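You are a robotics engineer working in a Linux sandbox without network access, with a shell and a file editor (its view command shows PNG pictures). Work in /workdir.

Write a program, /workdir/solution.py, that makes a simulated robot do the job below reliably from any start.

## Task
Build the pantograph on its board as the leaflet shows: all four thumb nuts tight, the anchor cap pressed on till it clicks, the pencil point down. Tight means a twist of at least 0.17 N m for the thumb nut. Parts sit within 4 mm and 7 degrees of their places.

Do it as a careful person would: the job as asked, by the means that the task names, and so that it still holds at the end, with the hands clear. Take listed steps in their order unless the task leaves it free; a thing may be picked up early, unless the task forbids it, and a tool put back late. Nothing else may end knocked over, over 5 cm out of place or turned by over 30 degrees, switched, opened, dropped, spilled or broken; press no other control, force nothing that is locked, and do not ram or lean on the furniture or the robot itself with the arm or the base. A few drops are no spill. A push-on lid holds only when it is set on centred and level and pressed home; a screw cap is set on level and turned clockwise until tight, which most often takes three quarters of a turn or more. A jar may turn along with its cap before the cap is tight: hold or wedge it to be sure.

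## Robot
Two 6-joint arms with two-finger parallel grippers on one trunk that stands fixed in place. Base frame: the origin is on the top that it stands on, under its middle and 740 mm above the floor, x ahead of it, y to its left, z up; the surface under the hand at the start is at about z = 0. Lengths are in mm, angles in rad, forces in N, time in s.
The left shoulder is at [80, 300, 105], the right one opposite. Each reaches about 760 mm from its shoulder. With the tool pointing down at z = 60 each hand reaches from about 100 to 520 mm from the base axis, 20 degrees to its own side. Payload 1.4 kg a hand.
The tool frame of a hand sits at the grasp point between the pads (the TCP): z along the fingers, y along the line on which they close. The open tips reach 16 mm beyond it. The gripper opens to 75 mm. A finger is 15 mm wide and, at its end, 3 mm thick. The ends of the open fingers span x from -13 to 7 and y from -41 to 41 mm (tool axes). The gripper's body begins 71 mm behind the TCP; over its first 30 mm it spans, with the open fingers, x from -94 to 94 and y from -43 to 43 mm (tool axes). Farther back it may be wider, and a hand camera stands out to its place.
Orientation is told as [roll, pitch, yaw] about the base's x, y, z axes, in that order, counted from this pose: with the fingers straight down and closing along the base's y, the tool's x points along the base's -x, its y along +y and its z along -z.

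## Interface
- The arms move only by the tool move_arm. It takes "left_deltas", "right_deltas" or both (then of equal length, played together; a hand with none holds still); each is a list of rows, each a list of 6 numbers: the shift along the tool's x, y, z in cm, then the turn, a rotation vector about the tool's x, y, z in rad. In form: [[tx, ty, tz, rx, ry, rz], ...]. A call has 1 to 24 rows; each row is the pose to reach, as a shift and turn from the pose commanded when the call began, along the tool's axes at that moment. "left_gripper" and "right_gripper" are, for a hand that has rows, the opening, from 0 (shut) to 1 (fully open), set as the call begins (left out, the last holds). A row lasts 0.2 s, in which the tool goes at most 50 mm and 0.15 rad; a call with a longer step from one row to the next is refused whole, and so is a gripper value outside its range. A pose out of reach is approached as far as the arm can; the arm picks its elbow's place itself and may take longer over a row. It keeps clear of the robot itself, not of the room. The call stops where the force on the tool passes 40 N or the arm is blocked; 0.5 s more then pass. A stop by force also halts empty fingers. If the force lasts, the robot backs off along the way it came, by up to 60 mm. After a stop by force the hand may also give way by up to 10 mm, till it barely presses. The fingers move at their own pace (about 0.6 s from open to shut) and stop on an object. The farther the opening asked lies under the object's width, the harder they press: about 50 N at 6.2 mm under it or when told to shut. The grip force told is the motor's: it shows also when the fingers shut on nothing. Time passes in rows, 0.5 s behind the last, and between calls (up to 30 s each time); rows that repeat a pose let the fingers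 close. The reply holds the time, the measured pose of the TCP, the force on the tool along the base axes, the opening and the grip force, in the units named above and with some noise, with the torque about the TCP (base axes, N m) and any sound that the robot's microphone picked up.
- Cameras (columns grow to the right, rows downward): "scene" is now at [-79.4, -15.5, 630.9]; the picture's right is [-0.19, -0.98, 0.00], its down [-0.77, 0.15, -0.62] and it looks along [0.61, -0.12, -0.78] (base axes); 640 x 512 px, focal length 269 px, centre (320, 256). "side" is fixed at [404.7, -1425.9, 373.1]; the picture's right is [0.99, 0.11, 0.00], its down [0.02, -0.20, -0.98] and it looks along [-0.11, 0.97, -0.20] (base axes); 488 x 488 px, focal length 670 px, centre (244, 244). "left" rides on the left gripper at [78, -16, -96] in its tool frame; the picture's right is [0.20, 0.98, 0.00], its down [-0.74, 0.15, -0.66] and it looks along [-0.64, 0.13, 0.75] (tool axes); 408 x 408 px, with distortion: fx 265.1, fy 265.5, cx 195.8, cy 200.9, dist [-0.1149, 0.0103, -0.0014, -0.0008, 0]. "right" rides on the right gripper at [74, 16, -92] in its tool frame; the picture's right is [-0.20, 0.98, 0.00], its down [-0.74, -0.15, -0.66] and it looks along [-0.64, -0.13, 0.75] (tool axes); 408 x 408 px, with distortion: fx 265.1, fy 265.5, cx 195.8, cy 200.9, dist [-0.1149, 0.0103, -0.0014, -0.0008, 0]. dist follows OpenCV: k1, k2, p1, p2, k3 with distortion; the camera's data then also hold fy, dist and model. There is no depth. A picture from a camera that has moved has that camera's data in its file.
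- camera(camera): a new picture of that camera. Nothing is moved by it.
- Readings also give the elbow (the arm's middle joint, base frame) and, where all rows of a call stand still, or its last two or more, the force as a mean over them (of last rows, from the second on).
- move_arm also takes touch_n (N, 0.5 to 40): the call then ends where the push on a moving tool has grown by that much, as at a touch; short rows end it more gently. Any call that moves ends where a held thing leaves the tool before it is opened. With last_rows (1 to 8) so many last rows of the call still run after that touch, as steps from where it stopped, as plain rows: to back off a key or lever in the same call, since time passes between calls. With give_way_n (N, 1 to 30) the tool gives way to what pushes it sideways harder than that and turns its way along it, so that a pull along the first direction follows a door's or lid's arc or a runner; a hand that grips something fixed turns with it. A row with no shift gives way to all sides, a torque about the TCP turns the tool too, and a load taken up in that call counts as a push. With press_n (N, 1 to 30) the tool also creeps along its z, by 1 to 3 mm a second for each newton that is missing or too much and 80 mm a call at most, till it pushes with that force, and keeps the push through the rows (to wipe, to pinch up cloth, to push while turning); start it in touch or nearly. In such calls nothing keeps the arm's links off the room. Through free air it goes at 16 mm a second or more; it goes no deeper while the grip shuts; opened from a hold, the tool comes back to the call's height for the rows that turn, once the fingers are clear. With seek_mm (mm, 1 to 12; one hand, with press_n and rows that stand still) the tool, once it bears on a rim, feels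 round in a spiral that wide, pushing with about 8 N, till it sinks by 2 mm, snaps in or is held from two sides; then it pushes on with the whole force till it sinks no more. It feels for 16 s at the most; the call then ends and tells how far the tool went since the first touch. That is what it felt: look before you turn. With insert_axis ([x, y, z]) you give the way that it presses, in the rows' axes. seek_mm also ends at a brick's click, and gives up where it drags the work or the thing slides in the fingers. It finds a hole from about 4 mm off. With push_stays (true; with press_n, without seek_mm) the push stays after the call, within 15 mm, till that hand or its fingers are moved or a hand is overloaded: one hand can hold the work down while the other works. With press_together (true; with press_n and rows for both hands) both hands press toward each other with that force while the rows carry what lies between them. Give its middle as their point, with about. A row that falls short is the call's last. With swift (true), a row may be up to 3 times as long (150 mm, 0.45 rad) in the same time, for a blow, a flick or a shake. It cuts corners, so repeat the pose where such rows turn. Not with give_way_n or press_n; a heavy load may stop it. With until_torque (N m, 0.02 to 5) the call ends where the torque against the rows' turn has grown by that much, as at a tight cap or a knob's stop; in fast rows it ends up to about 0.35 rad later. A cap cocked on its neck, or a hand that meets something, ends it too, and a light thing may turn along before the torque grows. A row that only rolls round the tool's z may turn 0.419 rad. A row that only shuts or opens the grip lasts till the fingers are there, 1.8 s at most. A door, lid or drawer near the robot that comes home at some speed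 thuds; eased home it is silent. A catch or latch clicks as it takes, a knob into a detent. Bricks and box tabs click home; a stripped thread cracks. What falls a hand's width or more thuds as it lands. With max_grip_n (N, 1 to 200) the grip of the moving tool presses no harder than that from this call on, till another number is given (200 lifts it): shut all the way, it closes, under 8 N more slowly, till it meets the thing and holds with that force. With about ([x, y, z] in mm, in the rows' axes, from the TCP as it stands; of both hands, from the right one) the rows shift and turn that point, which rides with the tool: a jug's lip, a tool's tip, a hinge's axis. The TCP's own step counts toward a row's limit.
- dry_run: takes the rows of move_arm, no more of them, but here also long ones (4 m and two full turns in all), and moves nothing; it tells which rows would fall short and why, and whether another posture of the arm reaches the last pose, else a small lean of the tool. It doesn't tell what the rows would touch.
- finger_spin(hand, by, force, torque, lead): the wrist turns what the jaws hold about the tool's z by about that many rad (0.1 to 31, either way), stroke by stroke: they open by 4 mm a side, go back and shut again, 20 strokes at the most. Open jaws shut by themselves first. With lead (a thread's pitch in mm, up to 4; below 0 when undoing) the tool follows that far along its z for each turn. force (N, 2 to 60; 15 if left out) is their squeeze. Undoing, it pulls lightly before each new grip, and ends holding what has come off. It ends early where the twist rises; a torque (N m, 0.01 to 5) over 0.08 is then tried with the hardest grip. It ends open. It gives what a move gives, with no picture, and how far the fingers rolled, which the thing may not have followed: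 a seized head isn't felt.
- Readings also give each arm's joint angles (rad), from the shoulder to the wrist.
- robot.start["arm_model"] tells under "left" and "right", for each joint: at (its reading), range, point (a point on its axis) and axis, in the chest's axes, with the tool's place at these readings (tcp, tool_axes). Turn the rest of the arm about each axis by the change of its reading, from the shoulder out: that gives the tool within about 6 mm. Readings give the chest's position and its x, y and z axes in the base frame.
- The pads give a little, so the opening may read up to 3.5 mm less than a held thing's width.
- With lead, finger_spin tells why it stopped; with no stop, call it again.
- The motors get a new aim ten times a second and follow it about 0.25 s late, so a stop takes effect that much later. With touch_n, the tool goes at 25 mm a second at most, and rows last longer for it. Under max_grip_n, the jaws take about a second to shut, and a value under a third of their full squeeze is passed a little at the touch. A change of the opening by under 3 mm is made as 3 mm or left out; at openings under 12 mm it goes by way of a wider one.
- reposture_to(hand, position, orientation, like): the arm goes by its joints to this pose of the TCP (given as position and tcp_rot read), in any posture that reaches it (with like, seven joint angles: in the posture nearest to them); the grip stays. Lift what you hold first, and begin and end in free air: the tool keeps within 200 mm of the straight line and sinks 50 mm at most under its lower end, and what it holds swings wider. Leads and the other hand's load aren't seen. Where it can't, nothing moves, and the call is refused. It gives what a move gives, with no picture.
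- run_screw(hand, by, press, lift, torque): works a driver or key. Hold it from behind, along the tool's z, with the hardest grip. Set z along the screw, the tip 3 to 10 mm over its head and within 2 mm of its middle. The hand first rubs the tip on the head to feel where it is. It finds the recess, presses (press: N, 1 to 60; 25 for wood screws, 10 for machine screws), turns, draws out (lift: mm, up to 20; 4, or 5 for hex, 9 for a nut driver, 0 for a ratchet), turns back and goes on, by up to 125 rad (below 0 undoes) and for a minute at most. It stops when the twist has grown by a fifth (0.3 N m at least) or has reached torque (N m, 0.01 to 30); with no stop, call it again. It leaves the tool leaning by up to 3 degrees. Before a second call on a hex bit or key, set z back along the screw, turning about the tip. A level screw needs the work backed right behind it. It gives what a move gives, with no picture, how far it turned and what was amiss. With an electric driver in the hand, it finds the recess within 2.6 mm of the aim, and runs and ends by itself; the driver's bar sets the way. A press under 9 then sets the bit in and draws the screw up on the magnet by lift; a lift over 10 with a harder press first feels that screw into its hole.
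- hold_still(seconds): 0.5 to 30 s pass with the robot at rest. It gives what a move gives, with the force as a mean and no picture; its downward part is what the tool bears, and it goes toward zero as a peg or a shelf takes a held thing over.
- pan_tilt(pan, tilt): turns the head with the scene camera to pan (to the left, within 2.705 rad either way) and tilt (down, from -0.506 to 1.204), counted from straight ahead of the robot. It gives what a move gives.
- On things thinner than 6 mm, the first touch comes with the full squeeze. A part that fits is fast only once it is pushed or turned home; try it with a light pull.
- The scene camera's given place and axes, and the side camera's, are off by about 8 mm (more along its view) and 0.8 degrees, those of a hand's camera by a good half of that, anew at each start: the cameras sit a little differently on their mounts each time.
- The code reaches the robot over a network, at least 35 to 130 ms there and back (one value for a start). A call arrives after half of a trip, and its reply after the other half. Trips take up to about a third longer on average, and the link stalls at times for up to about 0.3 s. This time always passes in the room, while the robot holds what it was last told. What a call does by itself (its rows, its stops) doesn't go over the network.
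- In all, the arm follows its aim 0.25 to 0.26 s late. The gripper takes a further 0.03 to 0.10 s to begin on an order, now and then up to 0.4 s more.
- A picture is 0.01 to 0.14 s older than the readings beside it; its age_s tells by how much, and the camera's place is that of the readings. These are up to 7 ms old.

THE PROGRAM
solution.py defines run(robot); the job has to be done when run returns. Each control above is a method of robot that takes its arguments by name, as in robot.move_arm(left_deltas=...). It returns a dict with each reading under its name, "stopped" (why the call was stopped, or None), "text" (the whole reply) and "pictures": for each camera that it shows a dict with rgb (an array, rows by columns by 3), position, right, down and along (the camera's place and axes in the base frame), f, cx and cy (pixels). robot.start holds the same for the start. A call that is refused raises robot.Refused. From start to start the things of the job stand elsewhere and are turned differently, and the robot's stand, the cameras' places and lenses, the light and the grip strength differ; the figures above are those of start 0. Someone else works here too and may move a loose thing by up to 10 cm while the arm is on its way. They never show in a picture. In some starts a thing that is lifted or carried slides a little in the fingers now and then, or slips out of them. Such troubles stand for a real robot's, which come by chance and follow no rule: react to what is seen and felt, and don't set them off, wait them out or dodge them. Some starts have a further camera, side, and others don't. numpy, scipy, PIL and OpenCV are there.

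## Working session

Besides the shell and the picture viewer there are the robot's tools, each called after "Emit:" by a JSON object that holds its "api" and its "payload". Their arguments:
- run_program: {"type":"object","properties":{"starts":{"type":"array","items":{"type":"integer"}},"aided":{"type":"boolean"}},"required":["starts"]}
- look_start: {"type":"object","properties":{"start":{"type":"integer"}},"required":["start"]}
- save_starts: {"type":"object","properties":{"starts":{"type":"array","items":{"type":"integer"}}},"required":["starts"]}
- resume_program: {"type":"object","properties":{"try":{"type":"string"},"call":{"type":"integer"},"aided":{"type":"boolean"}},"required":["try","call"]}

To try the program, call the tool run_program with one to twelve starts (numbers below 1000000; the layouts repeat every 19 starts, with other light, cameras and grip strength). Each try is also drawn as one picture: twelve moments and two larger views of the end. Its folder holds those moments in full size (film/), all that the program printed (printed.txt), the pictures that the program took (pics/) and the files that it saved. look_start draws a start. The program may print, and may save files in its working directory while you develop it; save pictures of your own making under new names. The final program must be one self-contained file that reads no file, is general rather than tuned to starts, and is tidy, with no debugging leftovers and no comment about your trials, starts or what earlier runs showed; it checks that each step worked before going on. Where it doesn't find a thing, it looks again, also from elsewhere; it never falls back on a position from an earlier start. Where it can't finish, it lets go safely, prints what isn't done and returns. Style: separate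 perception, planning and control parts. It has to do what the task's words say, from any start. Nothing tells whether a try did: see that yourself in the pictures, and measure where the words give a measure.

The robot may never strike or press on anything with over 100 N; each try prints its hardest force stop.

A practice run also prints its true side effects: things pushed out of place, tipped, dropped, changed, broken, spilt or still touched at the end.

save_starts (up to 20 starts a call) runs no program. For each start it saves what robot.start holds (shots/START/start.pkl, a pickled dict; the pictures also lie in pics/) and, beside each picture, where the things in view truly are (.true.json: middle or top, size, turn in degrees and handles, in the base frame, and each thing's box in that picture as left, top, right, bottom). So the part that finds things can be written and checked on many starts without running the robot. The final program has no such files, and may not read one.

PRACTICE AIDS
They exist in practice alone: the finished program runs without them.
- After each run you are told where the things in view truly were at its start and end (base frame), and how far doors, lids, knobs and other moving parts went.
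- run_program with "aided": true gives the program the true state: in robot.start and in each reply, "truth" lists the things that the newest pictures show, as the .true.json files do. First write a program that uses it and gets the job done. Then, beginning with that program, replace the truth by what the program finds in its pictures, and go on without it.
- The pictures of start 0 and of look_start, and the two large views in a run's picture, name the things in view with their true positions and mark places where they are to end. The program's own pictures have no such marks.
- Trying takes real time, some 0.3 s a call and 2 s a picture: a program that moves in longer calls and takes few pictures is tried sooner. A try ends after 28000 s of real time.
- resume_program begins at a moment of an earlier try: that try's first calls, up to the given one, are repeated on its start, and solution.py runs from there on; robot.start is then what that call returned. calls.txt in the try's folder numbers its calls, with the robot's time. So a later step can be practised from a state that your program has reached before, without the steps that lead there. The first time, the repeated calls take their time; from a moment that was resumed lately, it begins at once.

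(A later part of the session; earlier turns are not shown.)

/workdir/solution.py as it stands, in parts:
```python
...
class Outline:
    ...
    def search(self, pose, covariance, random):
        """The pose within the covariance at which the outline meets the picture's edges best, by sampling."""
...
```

Emit:
{"api": "run_program", "payload": {"starts": [1012,1013,1014,1015,1016,1017,1018,1019,1020,1021,1022,1023]}}

```text
start 1012: the program ran to its end; ended at 2638 s after 1325 calls; force stops 0; side effects: none; picture: runs/056_start1012/film.png
truly, at the start (base frame, mm): pantograph board middle [376.0, 142.0, 23.0], turned -91.0 degrees; pivot middle [380.0, -101.0, 34.0], turned -90.0 degrees; pivot middle [497.0, -220.0, 21.0], turned -39.0 degrees; pivot middle [339.0, -315.0, 21.0], turned 30.0 degrees; tracer pivot middle [380.0, -269.0, 34.0], turned -90.0 degrees; plain long bar middle [420.0, 475.0, 30.0], turned -92.0 degrees; socket bar middle [364.0, 477.0, 37.0], turned -92.0 degrees; short bar middle [308.0, 479.0, 30.0], turned -92.0 degrees; short bar middle [252.0, 480.0, 30.0], turned -92.0 degrees; thick pencil middle [451.0, -214.0, 44.0], turned -90.0 degrees; thumb nut middle [283.0, -89.0, 25.0], turned -32.0 degrees; thumb nut middle [388.0, -179.0, 25.0], turned -95.0 degrees; thumb nut middle [443.0, -90.0, 25.0], turned -146.0 degrees; thumb nut middle [483.0, -273.0, 25.0], turned -147.0 degrees; anchor cap middle [317.0, -205.0, 27.0], turned 39.0 degrees; bar board middle [336.0, 478.0, 13.0], turned -92.0 degrees
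truly, at the end (base frame, mm): pantograph board middle [376.0, 142.0, 23.0], turned -91.0 degrees; pivot middle [448.0, 141.0, 32.0], turned -34.0 degrees; pivot middle [380.0, 75.0, 32.0], turned -37.0 degrees; pivot middle [382.0, 209.0, 32.0], turned -152.0 degrees; tracer pivot middle [314.0, 143.0, 32.0], turned -97.0 degrees; plain long bar middle [382.0, 209.0, 33.0], turned 134.0 degrees; socket bar middle [380.0, 75.0, 48.0], turned -136.0 degrees; short bar middle [348.0, 176.0, 41.0], turned -135.0 degrees; short bar middle [347.0, 109.0, 33.0], turned 134.0 degrees; thick pencil middle [312.0, 9.0, 60.0], turned -47.0 degrees; thumb nut middle [382.0, 209.0, 52.0], turned 151.0 degrees; thumb nut middle [380.0, 75.0, 52.0], turned -47.0 degrees; thumb nut middle [314.0, 143.0, 52.0], turned -78.0 degrees; thumb nut middle [448.0, 141.0, 52.0], turned 18.0 degrees; anchor cap middle [316.0, 278.0, 46.0], turned -172.0 degrees; bar board middle [336.0, 478.0, 13.0], turned -92.0 degrees
Trying again: no clear way for the right hand.

start 1013: the program ran to its end; ended at 2660 s after 1386 calls; force stops 0; side effects: none; picture: runs/056_start1013/film.png
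truly, at the start (base frame, mm): pantograph board middle [351.0, -64.0, 23.0], turned -95.0 degrees; pivot middle [388.0, -316.0, 34.0], turned -92.0 degrees; pivot middle [386.0, -372.0, 34.0], turned -92.0 degrees; pivot middle [384.0, -428.0, 34.0], turned -92.0 degrees; tracer pivot middle [382.0, -484.0, 34.0], turned -92.0 degrees; plain long bar middle [465.0, 284.0, 30.0], turned -91.0 degrees; socket bar middle [409.0, 285.0, 37.0], turned -91.0 degrees; short bar middle [353.0, 286.0, 30.0], turned -91.0 degrees; short bar middle [297.0, 287.0, 30.0], turned -91.0 degrees; thick pencil middle [455.0, -431.0, 44.0], turned -92.0 degrees; thumb nut middle [254.0, -323.0, 7.0], turned -159.0 degrees; thumb nut middle [268.0, -511.0, 25.0], turned 125.0 degrees; thumb nut middle [507.0, -379.0, 7.0], turned 77.0 degrees; thumb nut middle [383.0, -550.0, 7.0], turned 132.0 degrees; anchor cap middle [352.0, -428.0, 27.0], turned 96.0 degrees; bar board middle [381.0, 285.0, 13.0], turned -91.0 degrees
truly, at the end (base frame, mm): pantograph board middle [350.0, -64.0, 23.0], turned -95.0 degrees; pivot middle [362.0, 2.0, 32.0], turned 19.0 degrees; pivot middle [422.0, -71.0, 32.0], turned 19.0 degrees; pivot middle [350.0, -132.0, 32.0], turned -41.0 degrees; tracer pivot middle [289.0, -59.0, 32.0], turned -41.0 degrees; plain long bar middle [361.0, 2.0, 33.0], turned 130.0 degrees; socket bar middle [349.0, -131.0, 48.0], turned -140.0 degrees; short bar middle [325.0, -28.0, 41.0], turned 40.0 degrees; short bar middle [319.0, -95.0, 33.0], turned -50.0 degrees; thick pencil middle [277.0, -192.0, 60.0], turned -52.0 degrees; thumb nut middle [422.0, -71.0, 52.0], turned -62.0 degrees; thumb nut middle [362.0, 2.0, 52.0], turned -68.0 degrees; thumb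 nut middle [289.0, -59.0, 52.0], turned 156.0 degrees; thumb nut middle [350.0, -132.0, 52.0], turned 114.0 degrees; anchor cap middle [301.0, 75.0, 46.0], turned -119.0 degrees; blue drape middle [365.0, 513.0, 18.0], its own corners [[331.0, 526.0, 1.0], [266.0, 453.0, 19.0], [424.0, 501.0, 1.0], [385.0, 597.0, 1.0]], 28% lying open

start 1014: the program ran to its end; ended at 2309 s after 1220 calls; force stops 0; side effects: none; picture: runs/056_start1014/film.png
truly, at the start (base frame, mm): pantograph board middle [312.0, -22.0, 23.0], turned -93.0 degrees; pivot middle [330.0, -251.0, 34.0], turned -90.0 degrees; pivot middle [450.0, -433.0, 21.0], turned 37.0 degrees; pivot middle [330.0, -363.0, 34.0], turned -90.0 degrees; tracer pivot middle [323.0, -465.0, 21.0], turned -166.0 degrees; plain long bar middle [381.0, 326.0, 30.0], turned -86.0 degrees; socket bar middle [325.0, 322.0, 37.0], turned -86.0 degrees; short bar middle [269.0, 319.0, 30.0], turned -86.0 degrees; short bar middle [213.0, 315.0, 30.0], turned -86.0 degrees; thick pencil middle [401.0, -364.0, 44.0], turned -90.0 degrees; thumb nut middle [289.0, -263.0, 25.0], turned 20.0 degrees; thumb nut middle [228.0, -324.0, 25.0], turned -88.0 degrees; thumb nut middle [351.0, -310.0, 25.0], turned -148.0 degrees; thumb nut middle [387.0, -452.0, 25.0], turned 59.0 degrees; anchor cap middle [403.0, -399.0, 27.0], turned 140.0 degrees; pivot board middle [325.0, -335.0, 20.0], turned -90.0 degrees
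truly, at the end (base frame, mm): pantograph board middle [311.0, -22.0, 23.0], turned -93.0 degrees; pivot middle [314.0, -90.0, 32.0], turned -39.0 degrees; pivot middle [320.0, 45.0, 32.0], turned 22.0 degrees; pivot middle [384.0, -26.0, 32.0], turned -99.0 degrees; tracer pivot middle [249.0, -20.0, 32.0], turned -99.0 degrees; plain long bar middle [319.0, 45.0, 33.0], turned 133.0 degrees; socket bar middle [313.0, -89.0, 48.0], turned -138.0 degrees; short bar middle [285.0, 12.0, 41.0], turned -137.0 degrees; short bar middle [282.0, -55.0, 33.0], turned 132.0 degrees; thick pencil middle [243.0, -153.0, 60.0], turned -40.0 degrees; thumb nut middle [314.0, -90.0, 52.0], turned 113.0 degrees; thumb nut middle [249.0, -20.0, 52.0], turned -43.0 degrees; thumb nut middle [384.0, -26.0, 52.0], turned -61.0 degrees; thumb nut middle [320.0, 45.0, 52.0], turned -156.0 degrees; anchor cap middle [256.0, 115.0, 46.0], turned -76.0 degrees; blue drape middle [315.0, 563.0, 18.0], its own corners [[281.0, 576.0, 1.0], [216.0, 503.0, 19.0], [374.0, 551.0, 1.0], [335.0, 647.0, 1.0]], 28% lying open

start 1015: the program ran to its end; ended at 2527 s after 1279 calls; force stops 0; side effects: none; picture: runs/056_start1015/film.png
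truly, at the start (base frame, mm): pantograph board middle [356.0, 82.0, 23.0], turned -87.0 degrees; pivot middle [380.0, -151.0, 34.0], turned -90.0 degrees; pivot middle [380.0, -207.0, 34.0], turned -90.0 degrees; pivot middle [500.0, -271.0, 21.0], turned 109.0 degrees; tracer pivot middle [426.0, -366.0, 21.0], turned 155.0 degrees; plain long bar middle [448.0, 427.0, 30.0], turned -86.0 degrees; socket bar middle [392.0, 423.0, 37.0], turned -86.0 degrees; short bar middle [337.0, 419.0, 30.0], turned -86.0 degrees; short bar middle [281.0, 416.0, 30.0], turned -86.0 degrees; thick pencil middle [451.0, -264.0, 44.0], turned -90.0 degrees; thumb nut middle [228.0, -132.0, 7.0], turned 119.0 degrees; thumb nut middle [283.0, -344.0, 25.0], turned 172.0 degrees; thumb nut middle [304.0, -207.0, 25.0], turned -172.0 degrees; thumb nut middle [497.0, -350.0, 10.0], turned 171.0 degrees; anchor cap middle [478.0, -204.0, 27.0], turned -176.0 degrees; pivot board middle [375.0, -235.0, 20.0], turned -90.0 degrees
truly, at the end (base frame, mm): pantograph board middle [356.0, 82.0, 23.0], turned -87.0 degrees; pivot middle [428.0, 87.0, 32.0], turned -33.0 degrees; pivot middle [357.0, 150.0, 32.0], turned -33.0 degrees; pivot middle [365.0, 16.0, 32.0], turned 147.0 degrees; tracer pivot middle [294.0, 79.0, 32.0], turned -33.0 degrees; plain long bar middle [357.0, 149.0, 33.0], turned 139.0 degrees; socket bar middle [365.0, 15.0, 48.0], turned -131.0 degrees; short bar middle [330.0, 47.0, 33.0], turned 139.0 degrees; short bar middle [326.0, 114.0, 41.0], turned -131.0 degrees; thick pencil middle [303.0, -56.0, 60.0], turned -45.0 degrees; thumb nut middle [365.0, 16.0, 52.0], turned 139.0 degrees; thumb nut middle [357.0, 150.0, 52.0], turned 0.0 degrees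; thumb nut middle [428.0, 87.0, 52.0], turned -103.0 degrees; thumb nut middle [294.0, 79.0, 52.0], turned -68.0 degrees; anchor cap middle [286.0, 213.0, 46.0], turned 5.0 degrees; blue drape middle [365.0, 663.0, 18.0], its own corners [[331.0, 676.0, 1.0], [266.0, 603.0, 19.0], [424.0, 651.0, 1.0], [385.0, 747.0, 1.0]], 28% lying open

start 1016: the program ran to its end; ended at 2469 s after 1271 calls; force stops 0; side effects: none; picture: runs/056_start1016/film.png
truly, at the start (base frame, mm): pantograph board middle [329.0, 131.0, 23.0], turned -89.0 degrees; pivot middle [385.0, -93.0, 34.0], turned -91.0 degrees; pivot middle [384.0, -149.0, 34.0], turned -91.0 degrees; pivot middle [435.0, -312.0, 21.0], turned -115.0 degrees; tracer pivot middle [480.0, -319.0, 21.0], turned 111.0 degrees; plain long bar middle [427.0, 490.0, 30.0], turned -81.0 degrees; socket bar middle [372.0, 481.0, 37.0], turned -81.0 degrees; short bar middle [317.0, 472.0, 30.0], turned -81.0 degrees; short bar middle [262.0, 463.0, 30.0], turned -81.0 degrees; thick pencil middle [453.0, -207.0, 44.0], turned -91.0 degrees; thumb nut middle [426.0, -109.0, 25.0], turned 55.0 degrees; thumb nut middle [256.0, -287.0, 11.0], turned -119.0 degrees; thumb nut middle [377.0, -308.0, 11.0], turned 87.0 degrees; thumb nut middle [477.0, -269.0, 25.0], turned -110.0 degrees; anchor cap middle [302.0, -214.0, 27.0], turned -160.0 degrees; bar board middle [345.0, 476.0, 13.0], turned -81.0 degrees
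truly, at the end (base frame, mm): pantograph board middle [329.0, 132.0, 23.0], turned -89.0 degrees; pivot middle [335.0, 65.0, 32.0], turned -156.0 degrees; pivot middle [401.0, 133.0, 32.0], turned -95.0 degrees; pivot middle [333.0, 199.0, 32.0], turned -35.0 degrees; tracer pivot middle [267.0, 131.0, 32.0], turned 25.0 degrees; plain long bar middle [333.0, 199.0, 33.0], turned 136.0 degrees; socket bar middle [335.0, 65.0, 48.0], turned -134.0 degrees; short bar middle [300.0, 165.0, 41.0], turned -134.0 degrees; short bar middle [302.0, 98.0, 33.0], turned 136.0 degrees; thick pencil middle [270.0, -2.0, 60.0], turned -32.0 degrees; thumb nut middle [401.0, 133.0, 52.0], turned 119.0 degrees; thumb nut middle [335.0, 65.0, 52.0], turned 8.0 degrees; thumb nut middle [267.0, 131.0, 52.0], turned 14.0 degrees; thumb nut middle [333.0, 199.0, 52.0], turned 121.0 degrees; anchor cap middle [265.0, 265.0, 46.0], turned -56.0 degrees; bar board middle [345.0, 476.0, 13.0], turned -81.0 degrees

start 1017: the program ran to its end; ended at 2555 s after 1278 calls; force stops 0; side effects: none; picture: runs/056_start1017/film.png
truly, at the start (base frame, mm): pantograph board middle [301.0, 87.0, 23.0], turned -94.0 degrees; pivot middle [185.0, -158.0, 21.0], turned -46.0 degrees; pivot middle [367.0, -364.0, 21.0], turned -138.0 degrees; pivot middle [330.0, -263.0, 34.0], turned -90.0 degrees; tracer pivot middle [303.0, -365.0, 21.0], turned 57.0 degrees; plain long bar middle [389.0, 418.0, 30.0], turned -92.0 degrees; socket bar middle [333.0, 420.0, 37.0], turned -92.0 degrees; short bar middle [277.0, 422.0, 30.0], turned -92.0 degrees; short bar middle [221.0, 424.0, 30.0], turned -92.0 degrees; thick pencil middle [401.0, -264.0, 44.0], turned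 -90.0 degrees; thumb nut middle [356.0, -162.0, 25.0], turned -4.0 degrees; thumb nut middle [322.0, -324.0, 25.0], turned 0.0 degrees; thumb nut middle [257.0, -389.0, 7.0], turned 165.0 degrees; thumb nut middle [413.0, -194.0, 25.0], turned -98.0 degrees; anchor cap middle [267.0, -187.0, 27.0], turned 65.0 degrees; pivot board middle [325.0, -235.0, 20.0], turned -90.0 degrees
truly, at the end (base frame, mm): pantograph board middle [301.0, 87.0, 23.0], turned -94.0 degrees; pivot middle [302.0, 19.0, 32.0], turned -100.0 degrees; pivot middle [373.0, 82.0, 32.0], turned -160.0 degrees; pivot middle [311.0, 154.0, 32.0], turned -40.0 degrees; tracer pivot middle [239.0, 91.0, 32.0], turned -160.0 degrees; plain long bar middle [311.0, 154.0, 33.0], turned 131.0 degrees; socket bar middle [302.0, 20.0, 48.0], turned -139.0 degrees; short bar middle [275.0, 122.0, 41.0], turned -139.0 degrees; short bar middle [271.0, 56.0, 33.0], turned 131.0 degrees; thick pencil middle [230.0, -41.0, 60.0], turned -23.0 degrees; thumb nut middle [311.0, 153.0, 52.0], turned -149.0 degrees; thumb nut middle [373.0, 82.0, 52.0], turned 63.0 degrees; thumb nut middle [239.0, 91.0, 52.0], turned 36.0 degrees; thumb nut middle [302.0, 19.0, 52.0], turned 10.0 degrees; anchor cap middle [248.0, 225.0, 46.0], turned 77.0 degrees; blue drape middle [315.0, 663.0, 18.0], its own corners [[281.0, 676.0, 1.0], [216.0, 603.0, 19.0], [374.0, 651.0, 1.0], [335.0, 747.0, 1.0]], 28% lying open
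Trying again: the thumb nut is no longer where it was.

start 1018: the program ran to its end; ended at 2514 s after 1359 calls; force stops 0; side effects: none; picture: runs/056_start1018/film.png
truly, at the start (base frame, mm): pantograph board middle [334.0, 39.0, 23.0], turned -87.0 degrees; pivot middle [332.0, -193.0, 34.0], turned -91.0 degrees; pivot middle [332.0, -249.0, 34.0], turned -91.0 degrees; pivot middle [331.0, -305.0, 34.0], turned -91.0 degrees; tracer pivot middle [330.0, -361.0, 34.0], turned -91.0 degrees; plain long bar middle [408.0, 386.0, 30.0], turned -90.0 degrees; socket bar middle [352.0, 386.0, 37.0], turned -90.0 degrees; short bar middle [296.0, 386.0, 30.0], turned -90.0 degrees; short bar middle [240.0, 386.0, 30.0], turned -90.0 degrees; thick pencil middle [402.0, -306.0, 44.0], turned -91.0 degrees; thumb nut middle [190.0, -199.0, 7.0], turned -164.0 degrees; thumb nut middle [420.0, -173.0, 25.0], turned 50.0 degrees; thumb nut middle [275.0, -409.0, 7.0], turned 159.0 degrees; thumb nut middle [420.0, -361.0, 25.0], turned -164.0 degrees; anchor cap middle [417.0, -267.0, 27.0], turned 76.0 degrees; pivot board middle [326.0, -277.0, 20.0], turned -91.0 degrees
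truly, at the end (base frame, mm): pantograph board middle [334.0, 39.0, 23.0], turned -87.0 degrees; pivot middle [335.0, 106.0, 32.0], turned -153.0 degrees; pivot middle [343.0, -28.0, 32.0], turned -93.0 degrees; pivot middle [406.0, 43.0, 32.0], turned 147.0 degrees; tracer pivot middle [272.0, 35.0, 32.0], turned -33.0 degrees; plain long bar middle [335.0, 106.0, 33.0], turned 139.0 degrees; socket bar middle [343.0, -27.0, 48.0], turned -132.0 degrees; short bar middle [304.0, 71.0, 41.0], turned -132.0 degrees; short bar middle [307.0, 4.0, 33.0], turned 138.0 degrees; thick pencil middle [280.0, -98.0, 60.0], turned -30.0 degrees; thumb nut middle [272.0, 35.0, 52.0], turned -22.0 degrees; thumb nut middle [335.0, 106.0, 52.0], turned 137.0 degrees; thumb nut middle [343.0, -28.0, 52.0], turned -13.0 degrees; thumb nut middle [406.0, 43.0, 52.0], turned 36.0 degrees; anchor cap middle [264.0, 169.0, 46.0], turned 91.0 degrees; blue drape middle [315.0, 613.0, 18.0], its own corners [[281.0, 626.0, 1.0], [216.0, 553.0, 19.0], [374.0, 601.0, 1.0], [335.0, 697.0, 1.0]], 28% lying open
Trying again: the right arm was stopped: stopped in row 8 (right hand): the held thing left the tool; the commanded pose is now the measured one.

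start 1019: the program ran to its end; ended at 2677 s after 1425 calls; force stops 0; side effects: none; picture: runs/056_start1019/film.png
truly, at the start (base frame, mm): pantograph board middle [346.0, -67.0, 23.0], turned -90.0 degrees; pivot middle [356.0, -306.0, 34.0], turned -94.0 degrees; pivot middle [280.0, -520.0, 21.0], turned -69.0 degrees; pivot middle [348.0, -418.0, 34.0], turned -94.0 degrees; tracer pivot middle [345.0, -474.0, 34.0], turned -94.0 degrees; plain long bar middle [427.0, 270.0, 30.0], turned -80.0 degrees; socket bar middle [372.0, 261.0, 37.0], turned -80.0 degrees; short bar middle [317.0, 251.0, 30.0], turned -80.0 degrees; short bar middle [262.0, 242.0, 30.0], turned -80.0 degrees; thick pencil middle [419.0, -423.0, 44.0], turned -94.0 degrees; thumb nut middle [233.0, -303.0, 12.0], turned -92.0 degrees; thumb nut middle [457.0, -513.0, 11.0], turned -68.0 degrees; thumb nut middle [250.0, -414.0, 25.0], turned 46.0 degrees; thumb nut middle [296.0, -475.0, 25.0], turned -70.0 degrees; anchor cap middle [394.0, -347.0, 27.0], turned 99.0 degrees; bar board middle [344.0, 256.0, 13.0], turned -80.0 degrees
truly, at the end (base frame, mm): pantograph board middle [346.0, -67.0, 23.0], turned -90.0 degrees; pivot middle [418.0, -67.0, 32.0], turned -156.0 degrees; pivot middle [351.0, 0.0, 32.0], turned -36.0 degrees; pivot middle [351.0, -134.0, 32.0], turned -33.0 degrees; tracer pivot middle [284.0, -67.0, 32.0], turned -36.0 degrees; plain long bar middle [351.0, 0.0, 33.0], turned -45.0 degrees; socket bar middle [352.0, -134.0, 48.0], turned -135.0 degrees; short bar middle [318.0, -33.0, 41.0], turned -135.0 degrees; short bar middle [319.0, -101.0, 33.0], turned -45.0 degrees; thick pencil middle [286.0, -202.0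, 60.0], turned -65.0 degrees; thumb nut middle [284.0, -67.0, 52.0], turned 74.0 degrees; thumb nut middle [418.0, -67.0, 52.0], turned 34.0 degrees; thumb nut middle [352.0, -134.0, 52.0], turned 138.0 degrees; thumb nut middle [351.0, 0.0, 52.0], turned 77.0 degrees; anchor cap middle [283.0, 67.0, 46.0], turned -125.0 degrees; blue drape middle [365.0, 513.0, 18.0], its own corners [[331.0, 526.0, 1.0], [266.0, 453.0, 19.0], [424.0, 501.0, 1.0], [385.0, 597.0, 1.0]], 28% lying open
Trying again: the right arm was stopped: stopped in row 6 (right hand): the held thing left the tool; the commanded pose is now the measured one.
Trying again: the right arm was stopped: stopped in row 8 (right hand): the held thing left the tool; the commanded pose is now the measured one.

start 1020: the program ran to its end; ended at 2333 s after 1216 calls; force stops 0; side effects: none; picture: runs/056_start1020/film.png
truly, at the start (base frame, mm): pantograph board middle [337.0, 83.0, 23.0], turned -92.0 degrees; pivot middle [380.0, -151.0, 34.0], turned -90.0 degrees; pivot middle [380.0, -207.0, 34.0], turned -90.0 degrees; pivot middle [380.0, -263.0, 34.0], turned -90.0 degrees; tracer pivot middle [323.0, -369.0, 21.0], turned 94.0 degrees; plain long bar middle [417.0, 436.0, 30.0], turned -86.0 degrees; socket bar middle [361.0, 432.0, 37.0], turned -86.0 degrees; short bar middle [305.0, 428.0, 30.0], turned -86.0 degrees; short bar middle [250.0, 423.0, 30.0], turned -86.0 degrees; thick pencil middle [451.0, -264.0, 44.0], turned -90.0 degrees; thumb nut middle [305.0, -151.0, 25.0], turned -90.0 degrees; thumb nut middle [421.0, -366.0, 9.0], turned -160.0 degrees; thumb nut middle [478.0, -343.0, 25.0], turned 122.0 degrees; thumb nut middle [473.0, -214.0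, 25.0], turned 133.0 degrees; anchor cap middle [460.0, -134.0, 27.0], turned -48.0 degrees; pivot board middle [375.0, -235.0, 20.0], turned -90.0 degrees
truly, at the end (base frame, mm): pantograph board middle [337.0, 83.0, 23.0], turned -92.0 degrees; pivot middle [340.0, 16.0, 32.0], turned 22.0 degrees; pivot middle [410.0, 80.0, 32.0], turned -98.0 degrees; pivot middle [345.0, 150.0, 32.0], turned -38.0 degrees; tracer pivot middle [275.0, 85.0, 32.0], turned -98.0 degrees; plain long bar middle [346.0, 150.0, 33.0], turned 133.0 degrees; socket bar middle [340.0, 15.0, 48.0], turned -137.0 degrees; short bar middle [311.0, 118.0, 41.0], turned -137.0 degrees; short bar middle [308.0, 51.0, 33.0], turned 132.0 degrees; thick pencil middle [271.0, -49.0, 60.0], turned -66.0 degrees; thumb nut middle [340.0, 16.0, 52.0], turned -28.0 degrees; thumb nut middle [275.0, 85.0, 52.0], turned 28.0 degrees; thumb nut middle [345.0, 150.0, 52.0], turned -127.0 degrees; thumb nut middle [410.0, 80.0, 52.0], turned -140.0 degrees; anchor cap middle [281.0, 220.0, 46.0], turned -22.0 degrees; blue drape middle [365.0, 663.0, 18.0], its own corners [[331.0, 676.0, 1.0], [266.0, 603.0, 19.0], [424.0, 651.0, 1.0], [385.0, 747.0, 1.0]], 28% lying open

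start 1021: the program ran to its end; ended at 2561 s after 1347 calls; force stops 0; side effects: none; picture: runs/056_start1021/film.png
truly, at the start (base frame, mm): pantograph board middle [301.0, 25.0, 23.0], turned -93.0 degrees; pivot middle [316.0, -200.0, 34.0], turned -87.0 degrees; pivot middle [450.0, -350.0, 21.0], turned -38.0 degrees; pivot middle [267.0, -420.0, 21.0], turned -161.0 degrees; tracer pivot middle [387.0, -414.0, 21.0], turned 17.0 degrees; plain long bar middle [378.0, 371.0, 30.0], turned -87.0 degrees; socket bar middle [322.0, 369.0, 37.0], turned -87.0 degrees; short bar middle [266.0, 366.0, 30.0], turned -87.0 degrees; short bar middle [210.0, 364.0, 30.0], turned -87.0 degrees; thick pencil middle [391.0, -309.0, 44.0], turned -87.0 degrees; thumb nut middle [194.0, -201.0, 12.0], turned -87.0 degrees; thumb nut middle [201.0, -397.0, 11.0], turned -45.0 degrees; thumb nut middle [256.0, -277.0, 25.0], turned 25.0 degrees; thumb nut middle [382.0, -266.0, 25.0], turned -88.0 degrees; anchor cap middle [345.0, -365.0, 27.0], turned 112.0 degrees; pivot board middle [315.0, -284.0, 20.0], turned -87.0 degrees
truly, at the end (base frame, mm): pantograph board middle [301.0, 25.0, 23.0], turned -93.0 degrees; pivot middle [303.0, -42.0, 32.0], turned -99.0 degrees; pivot middle [309.0, 92.0, 32.0], turned -99.0 degrees; pivot middle [373.0, 22.0, 32.0], turned -159.0 degrees; tracer pivot middle [239.0, 28.0, 32.0], turned 81.0 degrees; plain long bar middle [309.0, 92.0, 33.0], turned 132.0 degrees; socket bar middle [303.0, -42.0, 48.0], turned -138.0 degrees; short bar middle [271.0, -7.0, 33.0], turned 132.0 degrees; short bar middle [274.0, 60.0, 41.0], turned 42.0 degrees; thick pencil middle [233.0, -105.0, 60.0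], turned -35.0 degrees; thumb nut middle [239.0, 28.0, 52.0], turned -19.0 degrees; thumb nut middle [373.0, 22.0, 52.0], turned 140.0 degrees; thumb nut middle [309.0, 92.0, 52.0], turned 142.0 degrees; thumb nut middle [303.0, -42.0, 52.0], turned -39.0 degrees; anchor cap middle [245.0, 162.0, 46.0], turned -116.0 degrees; blue drape middle [315.0, 613.0, 18.0], its own corners [[281.0, 626.0, 1.0], [216.0, 553.0, 19.0], [374.0, 601.0, 1.0], [335.0, 697.0, 1.0]], 28% lying open

start 1022: the program ran to its end; ended at 2564 s after 1343 calls; force stops 0; side effects: none; picture: runs/056_start1022/film.png
truly, at the start (base frame, mm): pantograph board middle [349.0, 130.0, 23.0], turned -84.0 degrees; pivot middle [373.0, -116.0, 34.0], turned -95.0 degrees; pivot middle [480.0, -240.0, 21.0], turned -56.0 degrees; pivot middle [363.0, -227.0, 34.0], turned -95.0 degrees; tracer pivot middle [358.0, -283.0, 34.0], turned -95.0 degrees; plain long bar middle [437.0, 482.0, 30.0], turned -82.0 degrees; socket bar middle [382.0, 474.0, 37.0], turned -82.0 degrees; short bar middle [326.0, 466.0, 30.0], turned -82.0 degrees; short bar middle [271.0, 458.0, 30.0], turned -82.0 degrees; thick pencil middle [433.0, -234.0, 44.0], turned -95.0 degrees; thumb nut middle [316.0, -88.0, 25.0], turned -144.0 degrees; thumb nut middle [438.0, -147.0, 25.0], turned 53.0 degrees; thumb nut middle [263.0, -227.0, 25.0], turned 149.0 degrees; thumb nut middle [483.0, -195.0, 7.0], turned -114.0 degrees; anchor cap middle [239.0, -320.0, 9.0], turned 167.0 degrees; bar board middle [354.0, 470.0, 13.0], turned -82.0 degrees
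truly, at the end (base frame, mm): pantograph board middle [349.0, 130.0, 23.0], turned -84.0 degrees; pivot middle [421.0, 138.0, 32.0], turned -90.0 degrees; pivot middle [361.0, 64.0, 32.0], turned 149.0 degrees; pivot middle [347.0, 198.0, 32.0], turned 31.0 degrees; tracer pivot middle [287.0, 124.0, 32.0], turned -151.0 degrees; plain long bar middle [347.0, 197.0, 33.0], turned 141.0 degrees; socket bar middle [361.0, 64.0, 48.0], turned -129.0 degrees; short bar middle [318.0, 161.0, 41.0], turned -129.0 degrees; short bar middle [324.0, 94.0, 33.0], turned 141.0 degrees; thick pencil middle [302.0, -10.0, 60.0], turned -72.0 degrees; thumb nut middle [361.0, 64.0, 52.0], turned 40.0 degrees; thumb nut middle [421.0, 138.0, 52.0], turned -150.0 degrees; thumb nut middle [347.0, 198.0, 52.0], turned -51.0 degrees; thumb nut middle [287.0, 124.0, 52.0], turned 45.0 degrees; anchor cap middle [274.0, 258.0, 46.0], turned 105.0 degrees; bar board middle [354.0, 470.0, 13.0], turned -82.0 degrees

start 1023: the program ran to its end; ended at 2448 s after 1280 calls; force stops 0; side effects: none; picture: runs/056_start1023/film.png
truly, at the start (base frame, mm): pantograph board middle [286.0, -16.0, 23.0], turned -88.0 degrees; pivot middle [259.0, -265.0, 34.0], turned -90.0 degrees; pivot middle [376.0, -320.0, 21.0], turned -43.0 degrees; pivot middle [259.0, -377.0, 34.0], turned -90.0 degrees; tracer pivot middle [260.0, -433.0, 34.0], turned -90.0 degrees; plain long bar middle [340.0, 298.0, 30.0], turned -94.0 degrees; socket bar middle [284.0, 302.0, 37.0], turned -94.0 degrees; short bar middle [228.0, 307.0, 30.0], turned -94.0 degrees; short bar middle [172.0, 311.0, 30.0], turned -94.0 degrees; thick pencil middle [330.0, -377.0, 44.0],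 turned -90.0 degrees; thumb nut middle [302.0, -238.0, 25.0], turned 140.0 degrees; thumb nut middle [223.0, -349.0, 25.0], turned 91.0 degrees; thumb nut middle [376.0, -365.0, 9.0], turned -82.0 degrees; thumb nut middle [222.0, -484.0, 7.0], turned -166.0 degrees; anchor cap middle [316.0, -538.0, 9.0], turned -119.0 degrees; bar board middle [256.0, 305.0, 13.0], turned -94.0 degrees
truly, at the end (base frame, mm): pantograph board middle [286.0, -15.0, 23.0], turned -88.0 degrees; pivot middle [293.0, -82.0, 32.0], turned -94.0 degrees; pivot middle [358.0, -13.0, 32.0], turned -94.0 degrees; tracer pivot middle [224.0, -18.0, 32.0], turned 27.0 degrees; plain long bar middle [288.0, 52.0, 33.0], turned 138.0 degrees; socket bar middle [293.0, -82.0, 48.0], turned -133.0 degrees; short bar middle [259.0, -50.0, 33.0], turned 137.0 degrees; short bar middle [256.0, 17.0, 41.0], turned -133.0 degrees; thick pencil middle [229.0, -151.0, 60.0], turned -28.0 degrees; thumb nut middle [288.0, 52.0, 52.0], turned -118.0 degrees; thumb nut middle [224.0, -18.0, 52.0], turned -89.0 degrees; thumb nut middle [293.0, -82.0, 52.0], turned 19.0 degrees; thumb nut middle [358.0, -13.0, 52.0], turned 20.0 degrees; anchor cap middle [219.0, 117.0, 46.0], turned 32.0 degrees; blue drape middle [265.0, 563.0, 18.0], its own corners [[231.0, 576.0, 1.0], [166.0, 503.0, 19.0], [324.0, 551.0, 1.0], [285.0, 647.0, 1.0]], 28% lying open; pivot board middle [254.0, -349.0, 20.0], turned -90.0 degrees
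```

```bash
cd /workdir; ls runs/056_start1019 runs/056_start1019/film; head -c 1500 runs/056_start1019/calls.txt; echo; grep -n "until_torque" runs/056_start1019/calls.txt | tail -3 | cut -c1-500; grep -c . runs/056_start1019/calls.txt; grep -il "snap" runs/056_start10*/calls.txt | wc -l; ls runs/056_start1019/pics | tail -4; cat runs/056_start1019/pics/$(ls runs/056_start1019/pics | grep json | tail -1) | head -c 700
```

```text
runs/056_start1019:
calls.txt
film
film.png
pics
printed.txt
solution.py

runs/056_start1019/film:
00_0s.png
01_54s.png
02_145s.png
03_238s.png
04_461s.png
05_715s.png
06_984s.png
07_1213s.png
08_1608s.png
09_1992s.png
10_2582s.png
11_2677s.png
1 0.9 s reposture_to
2 3.2 s move_arm
3 4.0 s reposture_to
4 6.2 s move_arm
5 7.9 s move_arm
6 12.3 s move_arm
7 16.9 s move_arm
8 18.1 s pan_tilt
9 18.1 s camera
10 28.5 s move_arm
11 32.0 s move_arm
12 32.1 s camera
13 36.0 s move_arm
14 39.2 s move_arm
15 39.3 s camera
16 44.1 s move_arm
17 47.9 s move_arm
18 47.9 s camera
19 53.6 s move_arm
20 53.7 s camera
21 57.5 s move_arm
22 57.5 s camera
23 64.1 s move_arm
24 64.2 s camera
25 68.2 s move_arm
26 68.2 s camera
27 70.4 s move_arm
28 70.5 s camera
29 72.6 s move_arm
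30 72.6 s camera
31 72.7 s camera
32 74.0 s move_arm
33 75.0 s move_arm
34 77.1 s move_arm
35 77.1 s camera
36 79.8 s move_arm
37 85.2 s move_arm
38 85.3 s camera
39 87.7 s move_arm
40 87.8 s camera
41 89.0 s move_arm
42 89.1 s camera
43 90.5 s move_arm
44 91.7 s move_arm
45 92.9 s move_arm
46 92.9 s camera
47 94.2 s move_arm
48 95.4 s move_arm
49 95.4 s camera
50 97.7 s move_arm
51 97.8 s camera
52 98.6 s move_arm
53 99.8 s move_arm
54 102.0 s move_arm
55 102.1 s camera
56 104.4 s move_arm
57 107.4 s move_arm
58 107.4 s camera
59 114.9 s move_arm
60 115.0 s camera
61 118.2 s move_arm
62 118.3 s camera
63 120.6 s move_arm
64 120.7 s camera
65 122.9 s move_arm
66 123.0 s camera
67 123.3 s camera
68 125.0 s move_arm
69 126.0 s move_arm
70 128.0 s move_arm
71 128.1 s camera
72 129.9 s move_arm
73 133.8 s move_arm
74 133.8 s camera
75 136.2 s move_arm
76 136.3 s camera
77 137.5 s move_arm
78 137.6 s camera
79 138.8 s move_arm
80 140.0 s move_arm
81 141.2 s move_a
1425
0
991_right.json
991_right.png
995_right.json
995_right.png
{"position": [369.6, -208.7, 166.9], "right": [-0.9882, -0.1523, -0.0114], "down": [-0.1209, 0.7353, 0.6668], "along": [-0.0931, 0.6604, -0.7451], "f": 265.1, "cx": 195.8, "cy": 200.9, "fy": 265.5, "dist": [-0.1149, 0.0103, -0.0014, -0.0008, 0], "model": "radial", "age_s": 0.04}
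```

View /workdir/runs/056_start1019/film.png

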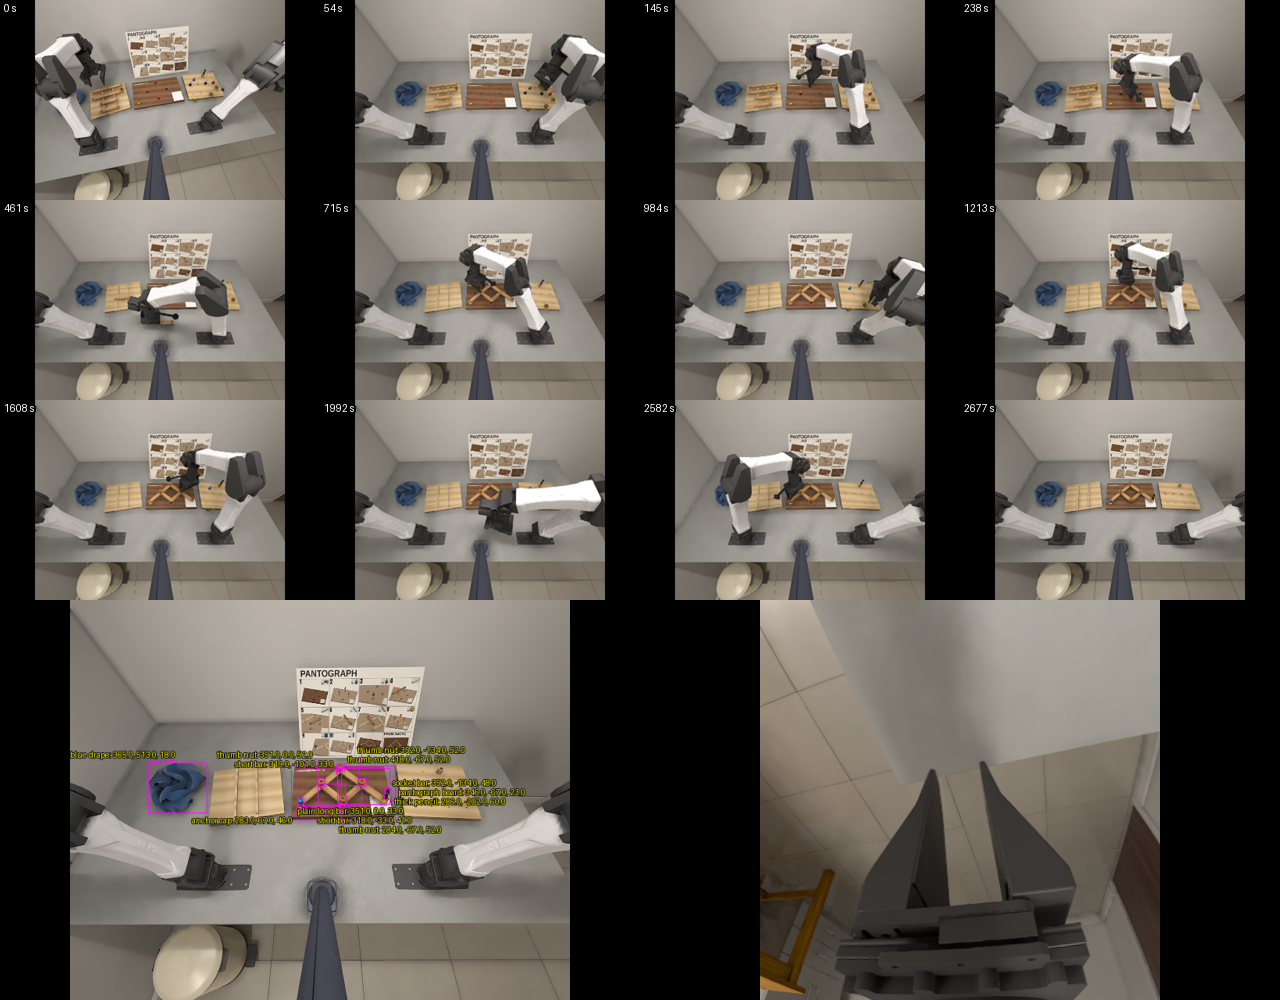

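```bash
cd /workdir; cat > /tmp/s3.py <<'EOF'
import glob,re,numpy as np
base=[];proof=[];marg=[]
for f in sorted(glob.glob('/workdir/runs/054*/log.txt')):
    free=[];last=None
    for line in open(f):
        line=line.replace('np.float64','').replace('array','')
        m=re.search(r"twist (\d+) of (\d+) ([\d.]+) (\w+) T \[([^\]]*)\]",line)
        if m and m[4]=='False': free.append(float(m[5].replace(',',' ').split()[2]))
        m=re.search(r"proof \[([^\]]*)\]",line)
        if m: last=max(last or 0,float(m[1].replace(',',' ').split()[2]))
        if 'STROKE' in line: free=[];last=None
        if 'DONE thumb nut' in line and last:
            proof.append(last);base.append(np.median(free) if free else np.nan)
proof,base=np.array(proof),np.array(base)
print(len(proof),'nuts; proof',np.percentile(proof,[0,10,50,100]).round(2),'free-running reading',np.nanpercentile(base,[0,10,50,90,100]).round(2),'difference',np.nanpercentile(proof-base,[0,5,10,50,100]).round(2))
EOF
python /tmp/s3.py; dev/lg 054_400 0 9999 | grep -E "twist|proof|DONE thumb" | sed -n 8,34p | cut -c1-150
cat > /tmp/s4.py <<'EOF'
import glob,cv2,numpy as np,re
ims=[]
for s in range(1012,1024):
    fs=[f for f in glob.glob(f'/workdir/runs/056_start{s}/pics/*.png') if 'left' in f or 'right' in f]
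    f=max(fs,key=lambda f:int(re.search(r'pics/(\d+)',f)[1]))
    im=cv2.resize(cv2.imread(f)[::-1,::-1],(450,450));cv2.putText(im,f'{s} '+f.split('/')[-1],(3,15),0,.5,(0,0,255),1);ims.append(im)
cv2.imwrite('/workdir/tmp/s.png',np.vstack([np.hstack(ims[k:k+4]) for k in (0,4,8)]))
EOF
python /tmp/s4.py; cat runs/056_start10*/printed.txt; for d in runs/056_start10*; do cmp $d/solution.py solution.py; done
```

```text
48 nuts; proof [0.35 0.35 0.36 0.4 ] free-running reading [0.06 0.07 0.08 0.09 0.1 ] difference [0.25 0.26 0.27 0.28 0.33]
 821.0 c449 twist 176 of 195 0.14 False T [-0.01, 0.05, 0.07] F [2.6, -0.8, 2.8] 22.1
 845.4 c460 twist 176 of 195 0.14 False T [-0.01, 0.07, 0.07] F [2.6, -1.9, 3.7] 22.1
 868.4 c470 twist 176 of 195 0.14 False T [0.02, 0.09, 0.06] F [3.8, -1.5, 3.0] 22.1
 890.8 c480 twist 176 of 195 0.14 False T [-0.03, 0.09, 0.06] F [3.0, -2.3, 2.8] 22.4
 913.9 c490 twist 176 of 195 0.14 False T [-0.03, 0.11, 0.09] F [2.5, -1.3, 4.2] 22.1
 937.3 c501 twist 136 of 195 0.14 True T [0.06, 0.04, -0.14] F [-0.1, 1.9, 0.5] 22.1
 953.4 c510 twist 3 of 195 0.035 True T [-0.04, -0.03, -0.07] F [1.0, -0.5, -0.5] 22.1
 955.4 c512 proof [-0.05, -0.17, 0.32] lag -42 turned 0.8
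 956.5 c513 proof [0.03, -0.03, 0.31] lag -46 turned 1.4
 957.7 c514 proof [-0.02, -0.09, 0.31] lag -39 turned 2.7
 958.9 c515 proof [-0.01, -0.03, 0.35] lag -46 turned 3.2
 962.1 c518 DONE thumb nut on the left pivot 0
1028.8 c554 twist 105 of 105 0.14 False T [0.03, 0.03, 0.09] F [-4.8, -8.2, -2.4] 22.1
1067.5 c571 twist 176 of 195 0.14 False T [0.01, 0.07, 0.03] F [4.2, -3.8, 2.7] 22.1
1091.8 c581 twist 176 of 195 0.14 False T [-0.03, 0.0, 0.06] F [3.5, -2.1, 4.0] 22.1
1115.7 c592 twist 176 of 195 0.14 False T [-0.03, 0.0, 0.03] F [4.2, -3.5, 3.8] 22.1
1139.1 c602 twist 176 of 195 0.14 False T [-0.03, 0.02, 0.09] F [4.6, -3.4, 2.0] 22.1
1165.8 c615 twist 176 of 195 0.14 False T [-0.05, 0.08, 0.08] F [3.2, -3.4, 2.5] 22.1
1188.5 c625 twist 176 of 195 0.14 False T [-0.06, 0.06, 0.11] F [4.0, -3.1, 3.4] 22.1
1214.2 c637 twist 176 of 195 0.14 False T [-0.07, 0.02, 0.09] F [2.6, -3.1, 2.7] 22.1
1240.1 c649 twist 176 of 195 0.14 False T [-0.07, 0.08, 0.07] F [3.4, -3.7, 2.7] 22.1
1264.3 c660 twist 176 of 195 0.14 False T [-0.02, 0.05, 0.1] F [3.1, -4.2, 3.8] 22.1
1289.3 c671 twist 176 of 195 0.14 False T [-0.03, 0.09, 0.08] F [2.9, -3.0, 3.6] 22.4
1316.7 c684 twist 176 of 195 0.14 False T [-0.04, 0.08, 0.08] F [4.4, -4.4, 2.5] 22.1
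1338.8 c694 twist 88 of 195 0.14 True T [-0.01, -0.05, -0.05] F [0.1, 0.0, -0.1] 22.1
1355.5 c704 twist 13 of 195 0.035 True T [0.03, -0.08, -0.01] F [-0.1, 0.0, 0.4] 22.4
1357.5 c706 proof [-0.01, -0.14, 0.32] lag -39 turned 1.0
Trying again: no clear way for the right hand.
Trying again: the thumb nut is no longer where it was.
Trying again: the right arm was stopped: stopped in row 8 (right hand): the held thing left the tool; the commanded pose is now the measured one.
Trying again: the right arm was stopped: stopped in row 6 (right hand): the held thing left the tool; the commanded pose is now the measured one.
Trying again: the right arm was stopped: stopped in row 8 (right hand): the held thing left the tool; the commanded pose is now the measured one.
```

View /workdir/tmp/s.png

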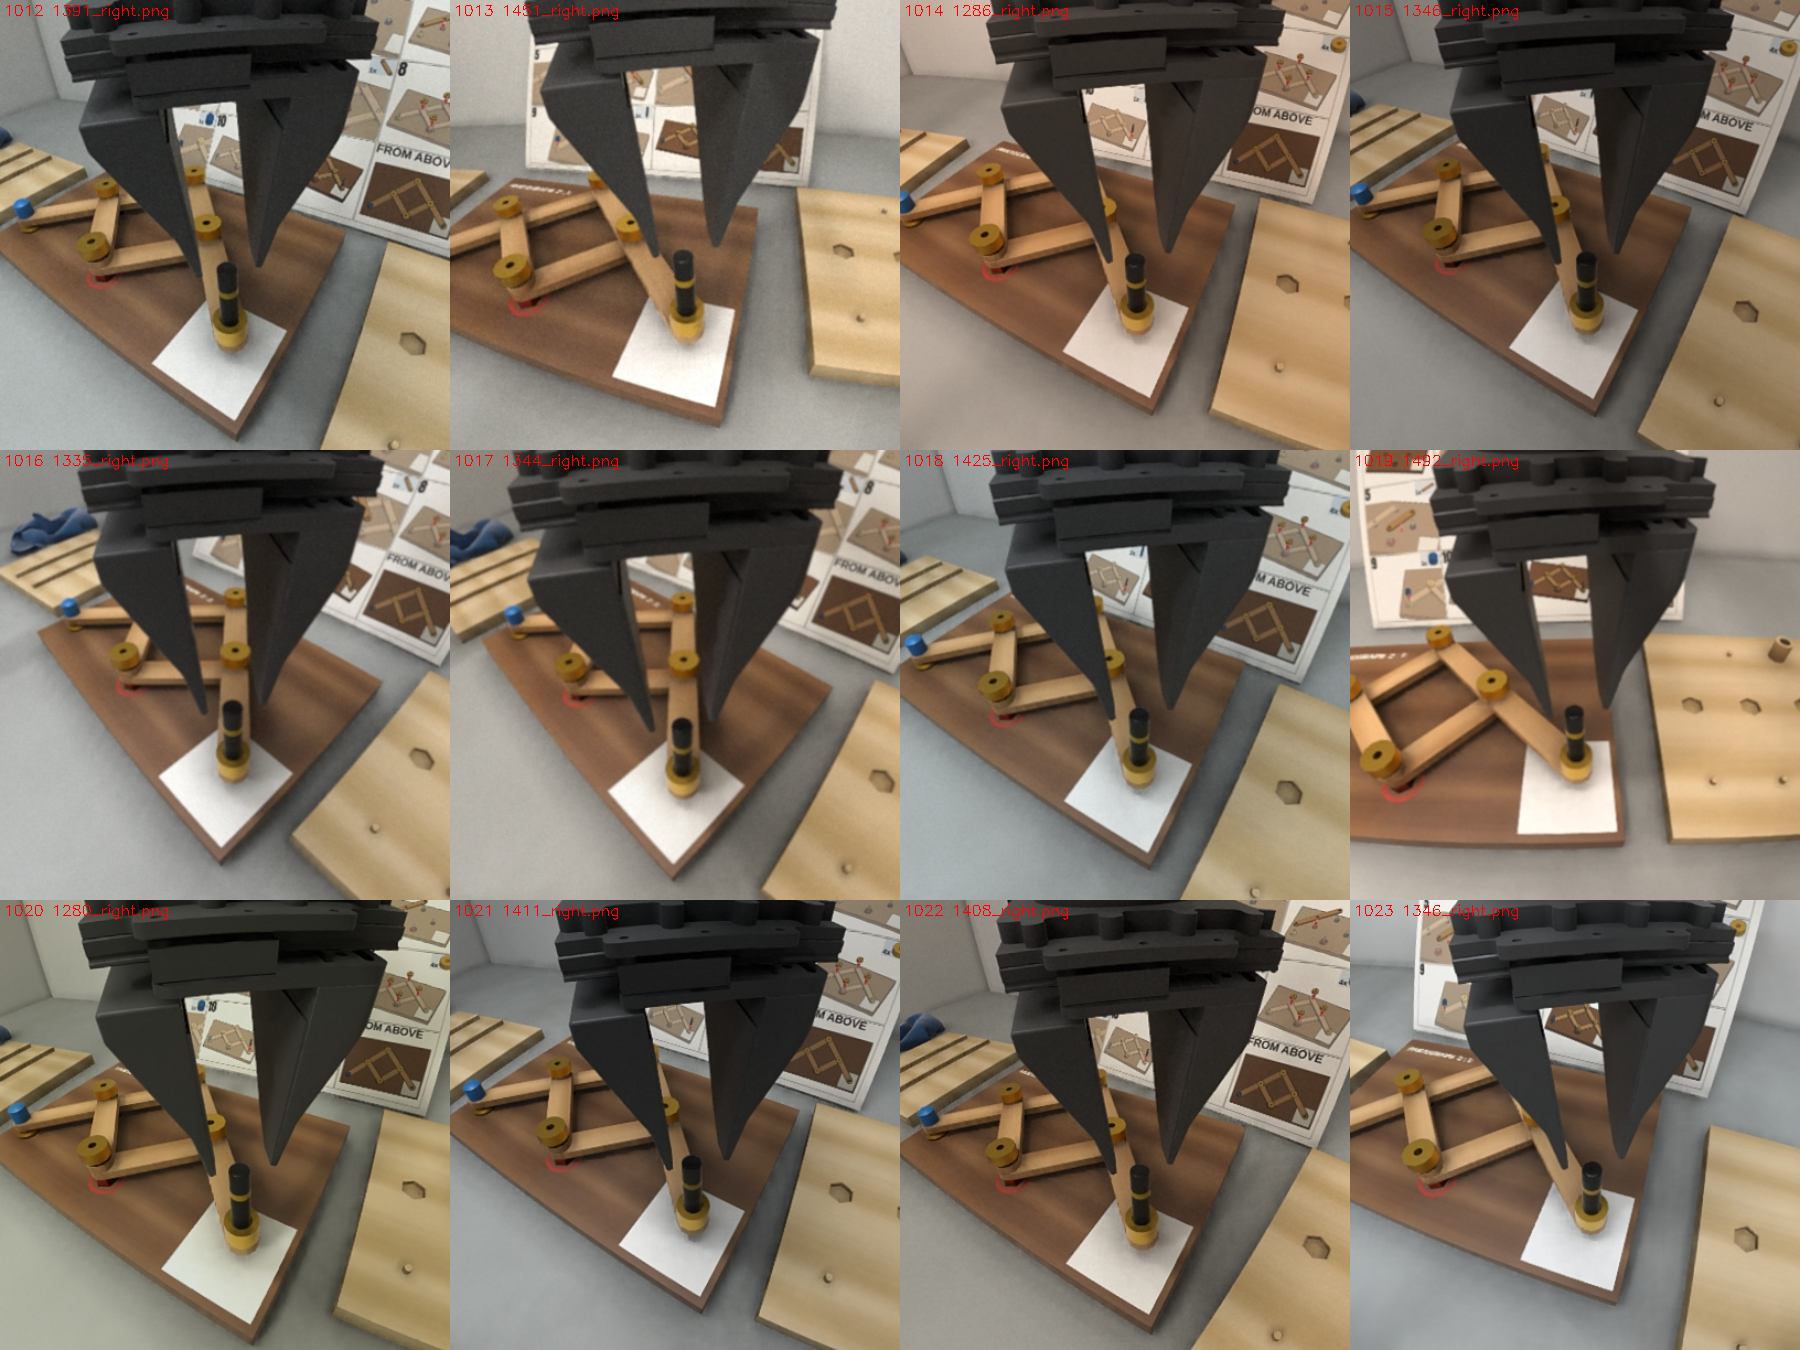

